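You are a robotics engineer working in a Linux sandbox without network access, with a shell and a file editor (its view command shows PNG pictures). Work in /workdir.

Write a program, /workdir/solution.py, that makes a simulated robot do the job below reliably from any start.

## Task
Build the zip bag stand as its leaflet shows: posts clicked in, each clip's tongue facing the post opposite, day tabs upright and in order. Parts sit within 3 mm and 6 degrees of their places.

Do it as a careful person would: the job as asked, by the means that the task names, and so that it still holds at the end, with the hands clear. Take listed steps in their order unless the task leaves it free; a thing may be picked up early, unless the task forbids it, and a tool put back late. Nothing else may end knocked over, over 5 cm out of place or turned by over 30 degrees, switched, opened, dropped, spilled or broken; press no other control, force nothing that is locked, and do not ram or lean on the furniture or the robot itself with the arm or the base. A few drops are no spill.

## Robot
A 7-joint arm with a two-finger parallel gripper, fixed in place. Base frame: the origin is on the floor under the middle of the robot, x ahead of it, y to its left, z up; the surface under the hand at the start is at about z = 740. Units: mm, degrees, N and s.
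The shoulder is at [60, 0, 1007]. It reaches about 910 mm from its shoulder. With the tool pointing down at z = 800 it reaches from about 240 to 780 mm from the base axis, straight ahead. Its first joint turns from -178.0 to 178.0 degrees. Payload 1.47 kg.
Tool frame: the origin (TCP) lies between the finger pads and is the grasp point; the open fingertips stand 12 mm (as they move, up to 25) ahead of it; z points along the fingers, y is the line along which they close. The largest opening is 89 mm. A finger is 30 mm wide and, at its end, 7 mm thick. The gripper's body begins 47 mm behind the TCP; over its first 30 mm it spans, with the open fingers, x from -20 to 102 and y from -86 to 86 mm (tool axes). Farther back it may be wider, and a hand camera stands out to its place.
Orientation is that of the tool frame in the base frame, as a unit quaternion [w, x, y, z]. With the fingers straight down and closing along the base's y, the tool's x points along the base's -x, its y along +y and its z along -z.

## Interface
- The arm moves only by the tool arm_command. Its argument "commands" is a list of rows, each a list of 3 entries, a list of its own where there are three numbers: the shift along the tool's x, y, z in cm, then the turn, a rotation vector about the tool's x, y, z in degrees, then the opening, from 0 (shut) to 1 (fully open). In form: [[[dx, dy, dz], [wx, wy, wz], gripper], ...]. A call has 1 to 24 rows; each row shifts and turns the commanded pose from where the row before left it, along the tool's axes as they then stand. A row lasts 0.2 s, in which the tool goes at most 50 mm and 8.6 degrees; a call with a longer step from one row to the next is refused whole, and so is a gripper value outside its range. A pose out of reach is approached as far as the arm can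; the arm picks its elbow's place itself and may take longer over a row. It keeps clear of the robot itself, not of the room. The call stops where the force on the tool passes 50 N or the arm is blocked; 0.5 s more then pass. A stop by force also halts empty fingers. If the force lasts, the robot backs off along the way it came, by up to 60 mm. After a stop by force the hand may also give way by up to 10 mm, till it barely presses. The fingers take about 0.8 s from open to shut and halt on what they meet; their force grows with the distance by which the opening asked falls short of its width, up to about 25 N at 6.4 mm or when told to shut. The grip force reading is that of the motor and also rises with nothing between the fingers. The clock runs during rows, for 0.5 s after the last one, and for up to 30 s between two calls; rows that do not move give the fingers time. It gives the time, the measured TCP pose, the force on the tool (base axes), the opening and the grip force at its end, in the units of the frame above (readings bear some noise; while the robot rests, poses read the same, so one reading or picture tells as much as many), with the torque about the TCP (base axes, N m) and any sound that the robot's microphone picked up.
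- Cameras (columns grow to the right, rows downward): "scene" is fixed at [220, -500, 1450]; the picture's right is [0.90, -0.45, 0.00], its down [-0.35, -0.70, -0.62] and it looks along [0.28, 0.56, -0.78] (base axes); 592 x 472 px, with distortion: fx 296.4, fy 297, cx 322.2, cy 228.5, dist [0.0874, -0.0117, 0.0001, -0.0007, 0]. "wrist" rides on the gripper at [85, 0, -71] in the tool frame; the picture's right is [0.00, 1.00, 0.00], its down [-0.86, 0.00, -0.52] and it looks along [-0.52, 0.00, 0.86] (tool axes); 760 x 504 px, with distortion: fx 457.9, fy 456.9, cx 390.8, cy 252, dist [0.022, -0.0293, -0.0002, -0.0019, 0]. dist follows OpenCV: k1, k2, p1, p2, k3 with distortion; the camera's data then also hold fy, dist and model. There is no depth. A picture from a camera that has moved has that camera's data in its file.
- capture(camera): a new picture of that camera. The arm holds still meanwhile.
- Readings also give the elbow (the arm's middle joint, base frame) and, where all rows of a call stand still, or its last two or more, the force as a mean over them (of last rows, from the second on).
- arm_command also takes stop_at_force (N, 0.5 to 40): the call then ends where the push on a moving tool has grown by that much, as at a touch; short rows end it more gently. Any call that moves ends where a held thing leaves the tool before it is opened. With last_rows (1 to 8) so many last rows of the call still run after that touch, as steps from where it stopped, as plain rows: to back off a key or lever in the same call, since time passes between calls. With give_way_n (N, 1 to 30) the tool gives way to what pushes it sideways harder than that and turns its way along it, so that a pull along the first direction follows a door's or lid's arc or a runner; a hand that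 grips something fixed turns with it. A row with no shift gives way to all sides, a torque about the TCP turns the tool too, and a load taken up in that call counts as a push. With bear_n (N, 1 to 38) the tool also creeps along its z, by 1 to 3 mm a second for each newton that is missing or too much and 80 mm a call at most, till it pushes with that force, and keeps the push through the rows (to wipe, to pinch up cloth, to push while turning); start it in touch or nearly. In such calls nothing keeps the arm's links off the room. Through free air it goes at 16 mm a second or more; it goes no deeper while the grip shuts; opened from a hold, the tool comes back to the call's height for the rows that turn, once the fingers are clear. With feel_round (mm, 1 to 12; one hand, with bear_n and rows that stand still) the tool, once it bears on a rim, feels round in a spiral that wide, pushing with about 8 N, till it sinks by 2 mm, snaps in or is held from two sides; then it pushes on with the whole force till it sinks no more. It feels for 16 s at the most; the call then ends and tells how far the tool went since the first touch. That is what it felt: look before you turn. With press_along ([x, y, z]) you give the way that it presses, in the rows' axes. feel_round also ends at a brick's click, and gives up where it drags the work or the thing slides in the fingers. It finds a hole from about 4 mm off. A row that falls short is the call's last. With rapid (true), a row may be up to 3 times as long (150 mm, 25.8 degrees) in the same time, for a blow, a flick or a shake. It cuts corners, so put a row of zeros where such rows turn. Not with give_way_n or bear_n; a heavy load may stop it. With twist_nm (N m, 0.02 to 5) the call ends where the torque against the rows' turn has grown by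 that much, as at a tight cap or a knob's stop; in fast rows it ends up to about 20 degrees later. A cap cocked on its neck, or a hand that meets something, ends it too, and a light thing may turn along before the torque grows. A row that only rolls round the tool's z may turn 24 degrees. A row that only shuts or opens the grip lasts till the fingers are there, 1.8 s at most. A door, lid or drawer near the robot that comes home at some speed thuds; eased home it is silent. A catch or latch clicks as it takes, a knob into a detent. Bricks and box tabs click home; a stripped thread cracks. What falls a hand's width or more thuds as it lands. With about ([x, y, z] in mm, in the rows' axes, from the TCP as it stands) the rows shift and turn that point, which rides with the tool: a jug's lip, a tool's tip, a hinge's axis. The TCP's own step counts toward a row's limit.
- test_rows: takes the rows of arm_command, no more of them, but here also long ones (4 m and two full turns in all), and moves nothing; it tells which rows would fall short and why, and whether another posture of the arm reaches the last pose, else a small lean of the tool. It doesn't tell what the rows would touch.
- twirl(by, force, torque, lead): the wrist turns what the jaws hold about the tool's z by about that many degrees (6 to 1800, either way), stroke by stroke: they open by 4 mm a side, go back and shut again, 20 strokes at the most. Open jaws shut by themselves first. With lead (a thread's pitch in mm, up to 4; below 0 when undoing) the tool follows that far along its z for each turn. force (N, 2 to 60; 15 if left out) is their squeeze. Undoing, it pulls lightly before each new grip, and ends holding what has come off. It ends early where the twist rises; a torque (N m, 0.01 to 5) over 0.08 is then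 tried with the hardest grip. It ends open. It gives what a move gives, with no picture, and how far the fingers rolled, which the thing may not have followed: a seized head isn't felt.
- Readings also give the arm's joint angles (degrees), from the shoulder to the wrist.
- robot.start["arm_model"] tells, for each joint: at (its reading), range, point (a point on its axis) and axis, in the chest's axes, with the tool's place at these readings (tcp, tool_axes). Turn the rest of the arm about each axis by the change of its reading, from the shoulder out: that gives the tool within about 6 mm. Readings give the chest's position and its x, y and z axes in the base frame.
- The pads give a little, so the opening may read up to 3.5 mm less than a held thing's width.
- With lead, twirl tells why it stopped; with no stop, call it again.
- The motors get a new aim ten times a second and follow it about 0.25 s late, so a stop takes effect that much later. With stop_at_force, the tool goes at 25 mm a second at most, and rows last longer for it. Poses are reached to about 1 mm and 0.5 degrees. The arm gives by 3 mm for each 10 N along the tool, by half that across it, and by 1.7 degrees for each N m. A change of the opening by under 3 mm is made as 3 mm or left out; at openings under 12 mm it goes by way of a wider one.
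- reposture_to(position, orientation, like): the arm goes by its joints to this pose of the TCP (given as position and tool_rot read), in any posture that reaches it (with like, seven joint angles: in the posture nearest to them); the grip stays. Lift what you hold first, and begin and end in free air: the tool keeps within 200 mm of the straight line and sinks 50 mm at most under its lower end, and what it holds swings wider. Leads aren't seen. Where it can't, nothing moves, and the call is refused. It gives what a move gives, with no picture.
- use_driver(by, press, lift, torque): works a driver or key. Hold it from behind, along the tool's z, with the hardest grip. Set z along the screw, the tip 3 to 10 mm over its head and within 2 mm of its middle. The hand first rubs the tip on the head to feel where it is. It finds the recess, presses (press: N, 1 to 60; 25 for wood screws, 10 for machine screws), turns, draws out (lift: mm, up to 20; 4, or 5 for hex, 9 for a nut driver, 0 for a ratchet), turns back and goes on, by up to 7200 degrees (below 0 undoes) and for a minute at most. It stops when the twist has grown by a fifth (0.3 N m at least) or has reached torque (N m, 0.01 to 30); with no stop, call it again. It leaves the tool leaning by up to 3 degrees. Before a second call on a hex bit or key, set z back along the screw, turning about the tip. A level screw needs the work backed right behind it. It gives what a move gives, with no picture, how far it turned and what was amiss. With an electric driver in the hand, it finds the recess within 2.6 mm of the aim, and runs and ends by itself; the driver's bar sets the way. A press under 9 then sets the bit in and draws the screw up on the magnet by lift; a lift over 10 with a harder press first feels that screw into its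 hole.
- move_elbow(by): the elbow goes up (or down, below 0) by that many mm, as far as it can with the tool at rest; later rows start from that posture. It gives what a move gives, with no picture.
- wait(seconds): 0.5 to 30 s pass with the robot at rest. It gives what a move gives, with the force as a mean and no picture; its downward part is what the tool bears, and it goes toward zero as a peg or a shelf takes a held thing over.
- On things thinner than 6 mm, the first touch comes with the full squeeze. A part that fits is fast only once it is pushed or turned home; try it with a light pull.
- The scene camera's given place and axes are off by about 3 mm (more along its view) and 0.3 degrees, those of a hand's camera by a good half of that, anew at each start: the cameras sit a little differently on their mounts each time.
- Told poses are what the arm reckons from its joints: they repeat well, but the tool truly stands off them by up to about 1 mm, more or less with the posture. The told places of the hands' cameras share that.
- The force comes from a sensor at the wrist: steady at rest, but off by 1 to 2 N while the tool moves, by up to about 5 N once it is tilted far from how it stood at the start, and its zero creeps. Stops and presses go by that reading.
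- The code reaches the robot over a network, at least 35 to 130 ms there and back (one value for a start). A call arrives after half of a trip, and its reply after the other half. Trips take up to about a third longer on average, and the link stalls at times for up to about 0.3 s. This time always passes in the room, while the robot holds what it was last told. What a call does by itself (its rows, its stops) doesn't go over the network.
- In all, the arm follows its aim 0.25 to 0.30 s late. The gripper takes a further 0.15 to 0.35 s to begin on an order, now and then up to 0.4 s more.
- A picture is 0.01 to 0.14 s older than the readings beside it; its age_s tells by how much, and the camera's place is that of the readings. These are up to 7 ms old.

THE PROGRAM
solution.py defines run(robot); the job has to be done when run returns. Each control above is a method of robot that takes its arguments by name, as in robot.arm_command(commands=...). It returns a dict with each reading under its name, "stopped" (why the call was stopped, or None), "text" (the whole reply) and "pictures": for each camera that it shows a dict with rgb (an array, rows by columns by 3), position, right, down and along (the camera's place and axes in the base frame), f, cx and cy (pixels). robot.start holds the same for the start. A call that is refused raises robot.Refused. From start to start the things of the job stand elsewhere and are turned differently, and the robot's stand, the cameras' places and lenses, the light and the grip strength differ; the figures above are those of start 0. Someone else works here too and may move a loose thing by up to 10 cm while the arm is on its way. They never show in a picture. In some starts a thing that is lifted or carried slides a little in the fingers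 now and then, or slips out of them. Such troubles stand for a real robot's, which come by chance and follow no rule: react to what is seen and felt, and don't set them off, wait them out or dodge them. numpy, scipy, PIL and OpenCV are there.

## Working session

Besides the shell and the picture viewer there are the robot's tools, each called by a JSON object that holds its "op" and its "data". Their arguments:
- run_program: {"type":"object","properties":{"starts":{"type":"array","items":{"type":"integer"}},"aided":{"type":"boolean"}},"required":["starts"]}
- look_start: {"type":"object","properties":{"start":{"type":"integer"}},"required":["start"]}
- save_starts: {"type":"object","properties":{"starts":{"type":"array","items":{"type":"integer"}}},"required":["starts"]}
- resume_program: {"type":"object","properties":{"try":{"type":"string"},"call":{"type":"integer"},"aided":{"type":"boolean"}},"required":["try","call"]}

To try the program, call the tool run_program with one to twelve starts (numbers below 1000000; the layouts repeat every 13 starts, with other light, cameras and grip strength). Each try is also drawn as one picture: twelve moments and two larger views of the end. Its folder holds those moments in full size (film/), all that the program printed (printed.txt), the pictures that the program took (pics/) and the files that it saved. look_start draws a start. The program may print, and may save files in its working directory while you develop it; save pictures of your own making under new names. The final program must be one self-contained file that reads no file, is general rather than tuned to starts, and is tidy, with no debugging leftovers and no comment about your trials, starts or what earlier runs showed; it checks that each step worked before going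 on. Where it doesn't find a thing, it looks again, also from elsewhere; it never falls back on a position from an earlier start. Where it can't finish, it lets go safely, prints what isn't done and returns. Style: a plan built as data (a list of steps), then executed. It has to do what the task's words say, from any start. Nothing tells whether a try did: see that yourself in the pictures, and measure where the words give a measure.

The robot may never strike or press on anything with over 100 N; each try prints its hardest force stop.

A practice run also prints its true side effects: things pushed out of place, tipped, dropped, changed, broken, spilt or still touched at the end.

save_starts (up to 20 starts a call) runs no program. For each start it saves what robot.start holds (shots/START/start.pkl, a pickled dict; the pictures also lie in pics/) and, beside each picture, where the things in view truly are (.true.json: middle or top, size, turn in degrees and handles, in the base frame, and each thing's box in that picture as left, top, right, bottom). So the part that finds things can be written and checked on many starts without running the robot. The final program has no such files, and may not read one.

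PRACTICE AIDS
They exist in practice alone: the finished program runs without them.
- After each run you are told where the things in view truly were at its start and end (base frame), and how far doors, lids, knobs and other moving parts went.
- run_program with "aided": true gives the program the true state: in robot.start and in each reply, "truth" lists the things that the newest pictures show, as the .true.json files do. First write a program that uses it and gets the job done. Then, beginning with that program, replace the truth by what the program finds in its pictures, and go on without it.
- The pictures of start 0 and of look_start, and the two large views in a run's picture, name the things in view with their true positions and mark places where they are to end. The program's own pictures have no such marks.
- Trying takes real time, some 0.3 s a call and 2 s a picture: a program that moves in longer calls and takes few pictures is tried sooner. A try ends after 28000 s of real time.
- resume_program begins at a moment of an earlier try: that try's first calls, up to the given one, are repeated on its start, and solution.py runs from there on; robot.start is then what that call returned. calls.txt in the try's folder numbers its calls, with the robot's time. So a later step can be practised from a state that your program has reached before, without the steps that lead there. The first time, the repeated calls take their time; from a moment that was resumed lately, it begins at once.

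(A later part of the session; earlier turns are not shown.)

```bash
cd /workdir && ls -la . src dev
```

```text
.:
total 52
drwxr-xr-x  9 agent agent 4096 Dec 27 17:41 .
drwxr-xr-x 22 root  root  4096 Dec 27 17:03 ..
drwxr-xr-x  2 agent agent 4096 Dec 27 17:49 dev
drwxr-xr-x  2 agent agent 4096 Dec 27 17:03 pics
drwxr-xr-x 19 agent agent 4096 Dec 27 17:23 runs
drwxr-xr-x 15 agent agent 4096 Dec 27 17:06 shots
-rw-r--r--  1 agent agent 9101 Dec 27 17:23 solution.py
drwxr-xr-x  2 agent agent 4096 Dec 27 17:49 src
drwxr-xr-x  3 agent agent 4096 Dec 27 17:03 start0
drwxr-xr-x  2 agent agent 4096 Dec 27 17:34 tmp

dev:
total 88
drwxr-xr-x 2 agent agent 4096 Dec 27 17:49 .
drwxr-xr-x 9 agent agent 4096 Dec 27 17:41 ..
-rw-r--r-- 1 agent agent 2177 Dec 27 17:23 base.py
-rw-r--r-- 1 agent agent  880 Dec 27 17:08 e1.py
-rw-r--r-- 1 agent agent 1280 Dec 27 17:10 e2.py
-rw-r--r-- 1 agent agent  871 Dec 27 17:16 e3.py
-rw-r--r-- 1 agent agent 3038 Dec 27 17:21 e4.py
-rw-r--r-- 1 agent agent 3342 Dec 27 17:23 e5.py
-rw-r--r-- 1 agent agent 3518 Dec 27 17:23 kin.py
-rw-r--r-- 1 agent agent 1512 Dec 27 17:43 lib.py
-rw-r--r-- 1 agent agent 3533 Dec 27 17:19 measure.py
-rw-r--r-- 1 agent agent 1997 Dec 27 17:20 measure2.py
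-rw-r--r-- 1 agent agent 4091 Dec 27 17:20 measure3.py
-rw-r--r-- 1 agent agent 1882 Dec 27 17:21 measure4.py
-rw-r--r-- 1 agent agent 1734 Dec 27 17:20 mounts.json
-rw-r--r-- 1 agent agent 1193 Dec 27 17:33 ortho.py
-rw-r--r-- 1 agent agent  858 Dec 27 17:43 t1.py
-rw-r--r-- 1 agent agent 1868 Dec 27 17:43 t2.py
-rw-r--r-- 1 agent agent 1619 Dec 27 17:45 t3.py
-rw-r--r-- 1 agent agent  657 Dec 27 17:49 t4.py
-rw-r--r-- 1 agent agent 1705 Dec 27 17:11 util.py
-rw-r--r-- 1 agent agent 3800 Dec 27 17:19 vis.py

src:
total 72
drwxr-xr-x 2 agent agent  4096 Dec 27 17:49 .
drwxr-xr-x 9 agent agent  4096 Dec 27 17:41 ..
-rw-r--r-- 1 agent agent 10069 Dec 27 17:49 10_geometry.py
-rw-r--r-- 1 agent agent  1800 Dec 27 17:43 20_hand.py
-rw-r--r-- 1 agent agent 16729 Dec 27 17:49 30_vision.py
-rw-r--r-- 1 agent agent  9163 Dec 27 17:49 40_world.py
-rw-r--r-- 1 agent agent 12479 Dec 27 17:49 50_arm.py
```

```bash
cd /workdir && cat src/10_geometry.py src/20_hand.py
```

```text
"""Builds the zip bag stand as its leaflet shows.

The hand camera surveys the table. The kit's parts are found by fitting their shapes to the
pictures' edges, and all else becomes a cloud of obstacle points. Each step of PLAN is then
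done by picking a part, seating it under force guard and checking it in a new picture.
Lengths are in mm, angles in degrees, forces in N, and poses are 4 x 4 matrices.
"""
import itertools
from collections import namedtuple

import cv2
import numpy as np
from scipy import ndimage
from scipy.sparse import csgraph
from scipy.spatial import cKDTree
from scipy.spatial.transform import Rotation

TABLE = 740.0
X, Y, Z = np.eye(3)
SAME = np.eye(4)
inverse = np.linalg.inv


# ---------------------------------------------------------------- geometry

def unit(vectors):
    return vectors / np.maximum(np.linalg.norm(vectors, axis=-1, keepdims=True), 1e-9)


def dot(a, b):
    return (a * b).sum(-1)


def frame(position=(0, 0, 0), axes=np.eye(3)):
    position = np.asarray(position, float)
    pose = np.zeros(np.broadcast_shapes(position.shape[:-1], axes.shape[:-2]) + (4, 4))
    pose[..., :3, :3], pose[..., :3, 3], pose[..., 3, 3] = axes, position, 1
    return pose


def rotation(axis, degrees):
    cross = np.cross(np.eye(3), unit(np.asarray(axis, float))[..., None, :])
    angle = np.radians(degrees)[..., None, None]
    return np.eye(3) + np.sin(angle) * cross + (1 - np.cos(angle)) * (cross @ cross)


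def spin(axis, degrees):
    return frame(axes=rotation(axis, degrees))


def raised(pose, height):
    return frame(np.multiply.outer(height, Z)) @ pose


def twist(motion):
    """The pose reached by a shift (first three numbers) and a rotation vector (last three)."""
    return frame(motion[..., :3], rotation(motion[..., 3:], np.linalg.norm(motion[..., 3:], axis=-1)))


def moved(pose, motion, axes=np.eye(3)):
    """The pose shifted along the given axes and turned about them at its own origin."""
    pivot = frame(pose[:3, 3], axes)
    return pivot @ twist(motion) @ inverse(pivot) @ pose


def turned(pose, vectors):
    return vectors @ np.swapaxes(pose[..., :3, :3], -1, -2)


def placed(pose, points):
    return turned(pose, points) + pose[..., None, :3, 3]


def apart(a, b):
    """The distance and the angle between poses."""
    cosine = ((a[..., :3, :3] * b[..., :3, :3]).sum((-1, -2)) - 1) / 2
    return np.linalg.norm(a[..., :3, 3] - b[..., :3, 3], axis=-1), np.degrees(np.arccos(np.clip(cosine, -1, 1)))


def grid(*axes):
    return np.array(list(itertools.product(*axes)), float)


def spaced(low, high, step):
    """The middles of equal pieces of a span, each about one step long."""
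    count = max(1, round((high - low) / step))
    return low + (np.arange(count) + 0.5) * (high - low) / count


# ---------------------------------------------------------------- shapes

FACES = np.array([[0, 1, 3, 2], [4, 6, 7, 5], [0, 4, 5, 1], [2, 3, 7, 6], [0, 2, 6, 4], [1, 5, 7, 3]])
NO_SOLIDS = np.zeros((0, 8, 3))


def block(x, y, z, at=(0, 0, 0), foot=None):
    """A box's corners. A span is a width or (low, high); foot is its width in x at the bottom."""
    corners = grid(*[(-span / 2, span / 2) if np.isscalar(span) else span for span in (x, y, z)])
    if foot:
        corners[::2, 0] = np.sign(corners[::2, 0]) * foot / 2
    return corners + at


def planes(solids):
    """The outward normals and the offsets of the blocks' faces."""
    faces = solids[:, FACES]
    normals = unit(np.cross(faces[:, :, 2] - faces[:, :, 0], faces[:, :, 3] - faces[:, :, 1]))
    return normals, dot(normals, faces[:, :, 0])


def outside(points, solids):
    """How far points lie outside the nearest block; below zero they are inside."""
    normals, offsets = planes(solids)
    heights = points.reshape(-1, 3) @ normals.reshape(-1, 3).T - offsets.ravel()
    return heights.reshape(points.shape[:-1] + offsets.shape).max(-1).min(-1, initial=1e3)


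def hidden(eye, points, solids):
    """Which points the blocks hide from the eye."""
    normals, offsets = planes(solids)
    rate = ((points - eye) @ normals.reshape(-1, 3).T).reshape((len(points),) + offsets.shape) + 1e-9
    along = (offsets - 0.1 - normals @ eye) / rate
    enter, leave = np.where(rate < 0, along, 0).max(-1), np.where(rate > 0, along, 1).min(-1)
    return (enter < leave).any(-1)


def surface(solids, step):
    """Points spread over the blocks' outer faces, and their normals."""
    points, normals = [], []
    for face, normal in zip(solids[:, FACES].reshape(-1, 4, 3), planes(solids)[0].reshape(-1, 3)):
        u, v = grid(*[np.linspace(0, 1, 2 + int(np.linalg.norm(face[k] - face[0]) / step)) for k in (1, 3)]).T
        points.append(np.stack([(1 - u) * (1 - v), u * (1 - v), u * v, (1 - u) * v], 1) @ face)
        normals.append(np.tile(normal, (len(u), 1)))
    points, normals = np.vstack(points), np.vstack(normals)
    free = outside(points + 0.2 * normals, solids) > 0
    return points[free], normals[free]


class Shape:
    """A thing made of blocks, with its edges and colours as the camera should find them.

    holes are cut out of the solids, and the faces inside the dark blocks are darker than the rest.
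    twins are the turns that leave the thing as it is, doubles those that leave it nearly so.
    rests are the turns in which it can lie on a level top; widths are its grip widths by axis.
    """

    def __init__(self, name, tint, solids, holes=NO_SOLIDS, dark=NO_SOLIDS, twins=(), doubles=(), rests=(), widths=None):
        self.name, self.tint, self.widths = name, tint, widths
        self.solids, self.holes, self.dark = np.array(solids), np.array(holes), np.array(dark)
        self.twins, self.doubles = np.array([SAME, *twins]), np.array([SAME, *doubles])
        self.corners = self.solids.reshape(-1, 3)
        self.radius = np.linalg.norm(self.corners, axis=1).max()
        self.rests = [raised(rest, -placed(rest, self.corners)[:, 2].min()) for rest in rests or [SAME]]
        self.skin = surface(self.solids, 3)[0]
        self.trace_edges()
        points, normals = surface(self.solids, max(3, self.radius / 25))
        inner = cKDTree(self.edges).query(points)[0] > 1.9
        self.patches, self.patch_normals = points[inner], normals[inner]
        self.patch_dark = outside(self.patches, np.vstack([self.holes, self.dark])) < 0.1

    def filled(self, points):
        return (outside(points, self.solids) < 0) & (outside(points, self.holes) > 0)

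    def trace_edges(self):
        """Samples the outer creases, the rims of holes and the borders of dark blocks."""
        samples = []
        blocks = np.vstack([self.solids, self.holes])
        for index, (corners, normals) in enumerate(zip(blocks, planes(blocks)[0])):
            for a, b in itertools.combinations(range(6), 2):
                if a // 2 != b // 2:
                    start, end = corners[np.intersect1d(FACES[a], FACES[b])]
                    length = np.linalg.norm(end - start)
                    samples += [(start + s * unit(end - start), unit(end - start), normals[a], normals[b],
                                 np.full(3, index >= len(self.solids)))
                                for s in spaced(0, length, max(3, length / 20, self.radius / 40))]
        points, tangents, first, second, rim = np.array(samples).transpose(1, 0, 2)
        around = points[:, None] + 0.2 * grid((-1, 1), (-1, 1)) @ np.stack([first, second], 1)
        filled = self.filled(around)
        count, dark = filled.sum(1), (filled & (outside(around, self.dark) < 0)).sum(1)
        border = (count == 2) & (dark == 1) & (outside(around[:, 0], self.dark) < 0)
        keep = (count == 1) | border
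        self.edges, self.tangents = points[keep], tangents[keep]
        self.sides, self.marked = np.stack([first, second], 1)[keep], (border | (rim[:, 0] > 0))[keep]


HALF_TURN = spin(Z, 180)
COLUMNS = (-115, 0, 115)
FAR, NEAR, FRONT = 60, -36, -68
SOCKETS, SLOTS = grid(COLUMNS, (FAR, NEAR), [0]), grid(COLUMNS, [FRONT], [0])
RINGS, RACK_SOCKETS, HOLDER_SLOTS = grid(COLUMNS, [0], [0]), grid((-29, 29), (-52, 0, 52), [0]), grid([0], (-38, 0, 38), [0])
MOUNTS = [block(31.8, 21.8, (18, 38), at) for at in SOCKETS] + [block(53.4, 11.8, (18, 30), at) for at in SLOTS]
POST_FOOT = block(22, 12, (-65, -45))

BASE = Shape("base", "wood", [block(340, 160, (0, 18))] + MOUNTS, dark=MOUNTS, doubles=[HALF_TURN])
RACK = Shape("post rack", "grey", [block(100, 136, (0, 8))] + [block(30, 20, (8, 30), at) for at in RACK_SOCKETS],
             holes=[block(24, 14, (8, 30), at) for at in RACK_SOCKETS], twins=[HALF_TURN])
HOLDER = Shape("tab holder", "grey", [block(64, 104, (0, 6))] + [block(53, 11, (6, 20), at) for at in HOLDER_SLOTS],
               twins=[HALF_TURN])
POST = Shape("post", "white", [POST_FOOT, block(22, 12, (-45, 65)), block(30, 18, (-15, -9))], dark=[POST_FOOT],
             twins=[HALF_TURN], doubles=[spin(Y, 180)], rests=[spin(X, 92.3), SAME, spin(Y, 93.1)], widths={0: 22, 1: 12})
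RAIL = Shape("rail", "grey", [block(33.6, 23.6, 14, at) for at in RINGS] + [block(81.4, 14, 14, (x, 0, 0)) for x in (-57.5, 57.5)],
             holes=[block(24.6, 14.6, 14, at) for at in RINGS], twins=[HALF_TURN, spin(X, 180), spin(Y, 180)],
             rests=[SAME, spin(X, 90)], widths={1: 14, 2: 14})
CLIP = Shape("clip", "green", [block(28.7, 26.6, (9.5, 13.5)), block(28.7, (-5.4, 13.3), (-13.5, 9.5)),
                               block(28, (-13.3, -8.4), (-11.5, 9.5), foot=16.5)],
             holes=[block(23.5, 13.5, (-13.5, 9.5), (0, 3.95, 0))],
             doubles=[frame(axes=axes) for axes in Rotation.create_group("O").as_matrix() if np.trace(axes) < 2.9],
             rests=[SAME, spin(X, 180), spin(X, 90), spin(X, -90), spin(Y, 90), spin(Y, -90)], widths={0: 28.7, 1: 26.6})
MON, TUE, WED = (
    Shape(f"{day} tab", tint, [block(45, 4, 46)], dark=[block(30, 4, (2, 16))], twins=[HALF_TURN],
          doubles=[spin(Y, angle) for angle in (90, 180, 270)], rests=[SAME, spin(X, -90)], widths={0: 45, 1: 4})
    for day, tint in (("MON", "yellow"), ("TUE", "red"), ("WED", "blue")))


# ---------------------------------------------------------------- the hand

WIDEST = 88.8
CAMERA = frame((85, 0, -71), np.array([[0, 1, 0], [-0.8566, 0, -0.5161], [-0.5161, 0, 0.8566]]).T)


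def fingertip(width):
    """How far the fingertips stand ahead of the TCP at an opening."""
    return np.sqrt(55 ** 2 - (width / 2 - 9) ** 2) - 30


def fingers(width):
    """The fingers and their links as blocks in the tool frame."""
    sections = [(30, 0, 7, -18, 0), (30, 0, 12.3, -41, -18), (34, 1, 21, -55, -39), (34, 1, 36, -72, -52)]
    return np.array([block(across, sorted(side * (width / 2 + np.array([inner, outer]))), fingertip(width) + np.array([back, front]))
                     for across, inner, outer, back, front in sections for side in (-1, 1)])


def hand(width):
    """The fingers, the gripper's body, its plug, the wrist and the camera with its stalk."""
    body = [block(40, max(100, width + 76), (-100, -47)), block(76, 104, (-153, -77)), block((-66, -34), 50, (-140, -86)),
            block(90, 90, (-295, -150)), block((30, 100), 18, (-118, -80)), placed(CAMERA, block(28, 28, (-28, 0)))]
    return np.vstack([fingers(width), body])


def balls(solids, largest=np.inf):
    """Spheres that fill the blocks: their centres and radii."""
    centres, radii = [], []
    for corners in solids:
        spans = corners[[4, 2, 1]] - corners[0]
        lengths = np.linalg.norm(spans, axis=1)
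        radius = min(lengths.min() / 2, largest)
        steps = grid(*[np.linspace(radius, length - radius, 1 + int(np.ceil((length - 2.1 * radius) / (1.3 * radius))))
                       for length in lengths])
        centres.append(corners[0] + steps @ unit(spans))
        radii.append(np.full(len(steps), 1.12 * radius))
    return np.vstack(centres), np.concatenate(radii)
```

```bash
cd /workdir && cat src/30_vision.py
```

```text
# ---------------------------------------------------------------- vision

HUES = {"green": (132, 38), "yellow": (52, 17), "red": (3, 18), "blue": (212, 22), "wood": (36, 17)}
RESTING = np.array([20, 20, 3, 3, 3, 10])
UPRIGHT = np.array([20, 20, 1, 0.2, 0.2, 10])
Match = namedtuple("Match", "pose support")


def tinted(rgb, tint):
    """Which colours are of the given tint; white and grey stand for all that have no strong hue."""
    hsv = cv2.cvtColor(np.float32(rgb).reshape(-1, 1, 3), cv2.COLOR_RGB2HSV).reshape(rgb.shape)
    if tint not in HUES:
        return hsv[..., 1] < 0.4
    hue, play = HUES[tint]
    return (np.abs((hsv[..., 0] - hue + 180) % 360 - 180) < play) & (hsv[..., 1] > 0.27)


def lookup(image, pixels, fill=0):
    """An image's values at a table of pixel positions."""
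    return cv2.remap(image, np.float32(pixels), None, cv2.INTER_LINEAR, borderValue=(fill,) * 4)


class View:
    """A picture of the hand camera, freed of distortion."""

    def __init__(self, picture, width, mount=SAME, held=NO_SOLIDS):
        axes = Rotation.from_matrix(np.array([picture["right"], picture["down"], picture["along"]]).T).as_matrix()
        self.told = frame(picture["position"], axes)
        self.pose = self.told @ mount
        self.lens = np.array([[picture["f"], 0, picture["cx"]], [0, picture.get("fy", picture["f"]), picture["cy"]], [0, 0, 1]])
        self.size = picture["rgb"].shape[1::-1]
        maps = cv2.initUndistortRectifyMap(self.lens, np.float64(picture.get("dist", [0] * 5)), None, self.lens, self.size, cv2.CV_32FC1)
        self.rgb = cv2.GaussianBlur(cv2.remap(picture["rgb"], *maps, cv2.INTER_CUBIC, borderMode=cv2.BORDER_REPLICATE), (0, 0), 0.7)
        self.grain = np.median(np.linalg.norm(np.diff(np.float32(self.rgb[::4]), axis=1), axis=2))
        self.fingers = placed(self.told @ inverse(CAMERA), np.vstack([fingers(width), held]))
        self.clear = np.zeros(self.size[::-1], np.uint8)
        self.clear[5:-5, 5:-5] = 1
        for outline in self.project(self.fingers):
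            hull = cv2.convexHull(np.int32(np.clip(outline, -8000, 8000)))
            cv2.polylines(cv2.fillConvexPoly(self.clear, hull, 0), [hull], True, 0, 30)
        self.edge_field = None

    @property
    def eye(self):
        return self.pose[:3, 3]

    @property
    def matrix(self):
        return self.lens @ inverse(self.pose)[:3]

    def project(self, points):
        pixels = (points - self.eye) @ self.pose[:3, :3] @ self.lens.T
        return pixels[..., :2] / np.maximum(pixels[..., 2:], 1)

    def rays(self, pixels):
        return np.c_[pixels, np.ones(len(pixels))] @ inverse(self.lens).T @ self.pose[:3, :3].T

    def frames(self, points, border=6):
        pixels = self.project(points)
        return ((pixels > border) & (pixels < np.subtract(self.size, border))).all(-1)

    def shows(self, points, solids):
        """Which points lie in the picture and behind neither the blocks nor the fingers."""
        shown = self.frames(points)
        shown[shown] = ~hidden(self.eye, points[shown], np.vstack([solids, self.fingers]))
        return shown

    def edges(self):
        """The edge pixels, and for each the doubled heading of a level edge there, weighted by its strength."""
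        slopes = np.stack([cv2.Sobel(self.rgb, cv2.CV_16S, *order) for order in ((1, 0), (0, 1))])
        floor = 8 * (1 + self.grain)
        rows, columns = np.nonzero(cv2.Canny(*slopes, floor, 1.6 * floor, L2gradient=True) & self.clear)
        slopes = np.float32(slopes[:, rows, columns])
        slopes = slopes[:, np.arange(len(rows)), np.linalg.norm(slopes, axis=0).argmax(1)].T
        pixels = np.c_[columns, rows]
        normals = np.c_[slopes, -dot(slopes, pixels)] @ self.lens @ self.pose[:3, :3].T
        doubled = 2 * np.arctan2(normals[:, 1], normals[:, 0])
        strength = np.minimum(1, np.linalg.norm(slopes, axis=1) / (2 * floor))
        return pixels, np.c_[np.cos(doubled), np.sin(doubled)] * strength[:, None]

    @property
    def field(self):
        """The edges' headings as a smooth image of bytes, with 128 for zero."""
        if self.edge_field is None:
            pixels, headings = self.edges()
            field = np.zeros(self.size[::-1] + (2,), np.float32)
            field[pixels[:, 1], pixels[:, 0]] = headings
            field = 3.3 * cv2.GaussianBlur(field, (0, 0), 1.2)
            self.edge_field = np.uint8(128.5 + 127 * field / np.maximum(1, np.linalg.norm(field, axis=2, keepdims=True)))
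        return self.edge_field

    def nearest_edges(self, pixels, tangents, reach):
        """For each pixel, the offset across its tangent to the best edge within reach, and that edge's weight."""
        steps = np.arange(-2 * round(reach) - 3, 2 * round(reach) + 4) / 2
        lines = pixels[:, None] + steps[:, None] * (tangents[:, None, ::-1] * [-1, 1])
        before, middle, after = (np.float32(lookup(self.rgb, lines + shift * tangents[:, None])) for shift in (-1.5, 0, 1.5))
        profile = (before + middle + after) / 3
        across = np.linalg.norm(profile[:, 2:] - profile[:, :-2], axis=2)
        left, here, right = across[:, :-2], across[:, 1:-1], across[:, 2:]
        floor = 1.5 + self.grain
        peaks = (here >= left) & (here > right) & (here > floor) & (np.linalg.norm(after - before, axis=2)[:, 2:-2] < 1.3 * here)
        merit = peaks * np.sqrt(np.minimum(here, 40)) * np.exp(-(steps[2:-2] / reach) ** 2)
        best = np.arange(len(pixels)), merit.argmax(1)
        nudge = (left - right)[best] / np.minimum((left - 2 * here + right)[best], -1e-6)
        return steps[2:-2][best[1]] + np.clip(nudge, -1, 1) / 4, peaks[best] * np.minimum(1, here[best] / (4 * floor))

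    def compare(self, points, tangents, reach):
        """The offsets in pixels from edge points to the picture's edges, their weights and their slopes in space."""
        matrix, pixels = self.matrix, self.project(points)
        depths = points @ matrix[2, :3] + matrix[2, 3]
        slopes = (matrix[:2, :3] - pixels[:, :, None] * matrix[2, :3]) / depths[:, None, None]
        along = unit(dot(slopes, tangents[:, None]))
        offsets, weights = self.nearest_edges(pixels, along, max(2, reach * self.lens[0, 0] / np.median(depths)))
        return offsets, weights, along[:, :1] * slopes[:, 1] - along[:, 1:] * slopes[:, 0]


def levers(slopes, points, pivot):
    """How the offsets change as the points are shifted along a pivot's axes and turned about them."""
    return np.hstack([slopes @ pivot[:3, :3], np.radians(np.cross(points - pivot[:3, 3], slopes)) @ pivot[:3, :3]])


def robust_step(slopes, offsets, weights, softness, so_far, spread):
    """The least-squares step that discounts stray offsets and keeps the whole change within its spread."""
    step = np.zeros(len(spread))
    for _ in range(5):
        weighted = slopes.T * weights / (1 + ((offsets - slopes @ step) / softness) ** 2)
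        step = np.linalg.solve(weighted @ slopes + np.diag(2.0 / spread ** 2), weighted @ offsets - 2 * so_far / spread ** 2)
    return step


def visible_edges(shape, pose, view, others):
    """The indices of the edge samples that a view shows, and which of them must stand out in it."""
    shown = np.nonzero(view.shows(placed(pose, shape.edges), np.vstack([placed(pose, shape.solids), others])))[0]
    eye = placed(inverse(pose), view.eye[None])
    facing = dot(shape.sides[shown], (eye - shape.edges[shown])[:, None]) > 0
    return shown, shape.marked[shown] | (facing[:, 0] != facing[:, 1])


def fit(shape, pose, views, others=NO_SOLIDS, spread=RESTING, axes=np.eye(3), reaches=(4, 2.5, 1.5, 1), remount=False):
    """Moves a pose till the shape's edges lie on the pictures' edges.

    spread is how far it is expected to shift along the axes and turn about them. The match's
    support is the share of the shape's outline that the pictures confirm, with its short edges
    counting for more. With remount, the camera's place on the hand is corrected in the views too.
    """
    spread = np.r_[spread, [4, 4, 4, 0.5, 0.5, 0.5] if remount else []]
    change = np.zeros(len(spread))
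    for stage, reach in enumerate(reaches):
        if stage % 2 == 0:
            seen = [(view, *visible_edges(shape, pose, view, others)) for view in views]
        rows = []
        for view, shown, outline in seen:
            if outline.sum() >= 6:
                points = placed(pose, shape.edges[shown])
                offsets, weights, slopes = view.compare(points, turned(pose, shape.tangents[shown]), reach)
                pixel = np.maximum(1, 0.5 * np.linalg.norm(slopes, axis=1))
                slopes = np.hstack([levers(slopes, points, frame(pose[:3, 3], axes)), -levers(slopes, points, view.pose)])
                rows.append((slopes[:, :len(spread)] / pixel[:, None], offsets / pixel, weights, outline, shown))
        if not rows:
            return Match(pose, 0.0)
        slopes, offsets, weights, outline, shown = (np.concatenate(column) for column in zip(*rows))
        step = robust_step(slopes, offsets, weights * np.where(outline, 1, 0.5), 0.45 * reach, change, spread)
        pose, change = moved(pose, step[:6], axes), change + step
        for view in views if remount else []:
            view.pose = view.pose @ twist(step[6:])
    hits = (np.abs(offsets - slopes @ step) < 1) & (weights > 0)
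    direction = np.abs(shape.tangents[shown]).argmax(1)
    counts, confirmed = np.bincount(direction, outline), np.bincount(direction, outline & hits)
    return Match(pose, np.average(confirmed / (counts + 1), weights=np.sqrt(counts)))


def colouring(shape, pose, views, others=NO_SOLIDS):
    """The share of the shape's plain faces that show its tint, and how bright its dark faces are beside them."""
    points, normals = placed(pose, shape.patches), turned(pose, shape.patch_normals)
    plain, dimness = [np.zeros(1)], []
    for view in views:
        shown = dot(normals, unit(view.eye - points)) > 0.3
        shown[shown] = view.shows(points[shown], np.vstack([placed(pose, shape.solids), others]))
        if shown.any():
            rgb, dark = lookup(view.rgb, view.project(points[shown])[None])[0], shape.patch_dark[shown]
            plain.append(tinted(rgb, shape.tint)[~dark])
            if dark.sum() > 2 and (~dark).sum() > 2:
                dimness.append(rgb[dark].max(1).mean() / (1 + np.median(rgb[~dark].max(1))))
    return np.concatenate(plain).mean(), np.median(dimness) if dimness else np.nan


class Sheet:
    """The views laid flat on a level plane and averaged, so that only edges at that height stay sharp."""

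    def __init__(self, views, height, low, high, step=1.5):
        self.low, self.step = np.asarray(low, float), step
        size = np.int32((np.asarray(high) - low) / step) + 1
        total = np.zeros((size[1], size[0], 6), np.float32)
        for view in views:
            reach = 0.85 * (view.eye[2] - height)
            first = np.clip(np.int32((view.eye[:2] - reach - low) / step), 0, size)
            last = np.clip(np.int32((view.eye[:2] + reach - low) / step), 0, size)
            if (last > first).all():
                corner = low + first * step
                warp = view.matrix @ [[step, 0, corner[0]], [0, step, corner[1]], [0, 0, height], [0, 0, 1]]
                field, rgb, clear = (cv2.warpPerspective(image, warp, tuple(map(int, last - first)), flags=cv2.INTER_LINEAR | cv2.WARP_INVERSE_MAP)
                                     for image in (view.field, view.rgb, view.clear))
                x, y = (np.float32(corner[k] + step * np.arange(last[k] - first[k]) - view.eye[k]) / reach for k in (0, 1))
                weight = clear * np.maximum(0, 1 - x ** 2 - y[:, None] ** 2, dtype=np.float32)
                total[first[1]:last[1], first[0]:last[0]] += np.dstack([np.float32(field) / 127 - 128 / 127, rgb, clear]) * weight[..., None]
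        self.weight = total[..., 5]
        self.field, self.rgb = total[..., :2] / (total[..., 5:] + 0.8), total[..., 2:5] / (total[..., 5:] + 1e-6)

    def at(self, image, points):
        cells = np.clip(np.int32((points[..., :2] - self.low) / self.step + 0.5), 0, np.subtract(image.shape[1::-1], 1))
        return image[cells[..., 1], cells[..., 0]]


def proposals(shape, rest, views, low, high, count):
    """Likely poses of a shape that lies somewhere in an area as in the rest pose, the best first."""
    points, tangents = placed(rest, shape.edges), turned(rest, shape.tangents)
    upper = (turned(rest, shape.sides)[..., 2].max(1) > 0.9) & (points[:, 2] > points[:, 2].max() - 6.5)
    points, tangents = points[upper], tangents[upper]
    headings = np.arctan2(tangents[:, 1], tangents[:, 0]) + np.pi / 2
    sheet = Sheet(views, np.median(points[:, 2]), low, high)
    field = cv2.GaussianBlur(sheet.field, (0, 0), 0.8)
    strength = np.linalg.norm(field, axis=2)
    patches = placed(rest, shape.patches)[(turned(rest, shape.patch_normals)[:, 2] > 0.9) & ~shape.patch_dark]
    patches = patches[np.linspace(0, len(patches) - 1, 9).astype(int)]
    coloured = tinted(sheet.rgb, shape.tint)
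    rows, columns = np.nonzero((strength > 0.2) & (cv2.dilate(np.uint8(coloured), np.ones((15, 15))) > 0))
    spots = np.c_[sheet.low + np.c_[columns, rows] * sheet.step, np.zeros(len(rows))]
    across = np.arctan2(field[rows, columns, 1], field[rows, columns, 0]) / 2
    poses = []
    for anchor, flip in itertools.product(np.linspace(0, len(points) - 1, 4).astype(int), (0, 180)):
        turn = spin(Z, np.degrees(across - headings[anchor]) + flip)
        poses.append(frame(spots) @ turn @ frame(-points[anchor] * [1, 1, 0]))
    poses = np.vstack(poses)
    poses = poses[sheet.at(coloured, placed(poses, patches)).mean(1) > 0.5]
    for samples, kept in ((12, 4000), (120, 4000)):
        some = np.linspace(0, len(points) - 1, samples).astype(int)
        doubled = 2 * (headings[some] + np.arctan2(poses[:, 1, 0], poses[:, 0, 0])[:, None])
        scores = dot(sheet.at(field, placed(poses, points[some])), np.stack([np.cos(doubled), np.sin(doubled)], -1)).mean(1)
        order = np.argsort(-scores)[:kept]
        poses = poses[order[scores[order] > 0.1]]
    poses, chosen = poses @ rest, []
    while len(poses) and len(chosen) < count:
        chosen.append(poses[0])
        poses = poses[apart(poses, poses[0])[0] > np.clip(shape.radius / 4, 12, 20)]
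    return chosen


def edge_cloud(views):
    """The points in space at which several views agree on an edge."""
    found = []
    for index, view in enumerate(views):
        others = sorted((other for other in views if np.linalg.norm(other.eye - view.eye) > 40),
                        key=lambda other: np.linalg.norm(other.eye - view.eye))[:11]
        pixels, headings = view.edges()
        some = np.random.default_rng(index).permutation(len(pixels))[:4500]
        rays, headings = view.rays(pixels[some]), np.float32(unit(headings[some]))
        steep = rays[:, 2] < -0.5
        rays, headings = rays[steep] / -rays[steep, 2:], headings[steep]
        if len(others) < 3 or not len(rays):
            continue
        nearness = np.linspace(1, 2.1, 130, dtype=np.float32) / np.float32(view.eye[2] - TABLE + 6)
        agreement, witnesses = np.zeros((2, len(rays), len(nearness)), np.float32)
        for other in others:
            start, way = np.float32(other.matrix @ np.r_[view.eye, 1]), np.float32(rays @ other.matrix[:, :3].T)
            u, v, w = (way[:, k, None] + start[k] * nearness for k in range(3))
            spots = np.dstack([u / w, v / w])
            bearing = 2 * np.arctan2(*(other.eye - view.eye)[1::-1])
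            crosswise = np.float32(np.sqrt(0.51 + 0.49 * headings @ [[np.cos(bearing)], [np.sin(bearing)]]))
            field, weight = np.float32(lookup(other.field, spots, 128)) - 128, lookup(other.clear, spots) * crosswise
            agreement += weight * np.clip((field[..., 0] * headings[:, :1] + field[..., 1] * headings[:, 1:]) / 100, 0, 1)
            witnesses += weight
        score = agreement / (witnesses + 1)
        best = score.argmax(1)
        rival = np.where(np.abs(np.arange(len(nearness)) - best[:, None]) > 5, score, 0).max(1)
        sure = (score.max(1) > 0.6) & (score.max(1) - rival > 0.14)
        found.append(np.c_[view.eye + rays[sure] / nearness[best[sure], None], np.full(sure.sum(), index)])
    points = np.vstack(found + [np.zeros((0, 4))])
    distances, neighbours = cKDTree(points[:, :3]).query(points[:, :3], 8, distance_upper_bound=4)
    seconded = (np.isfinite(distances) & (np.r_[points[:, 3], 0][neighbours] != points[:, 3:])).sum(1) >= 2
    points = points[seconded & (points[:, 2] > TABLE + 3), :3]
    return points[cKDTree(points).query_ball_point(points, 14, return_length=True) >= 10]
```

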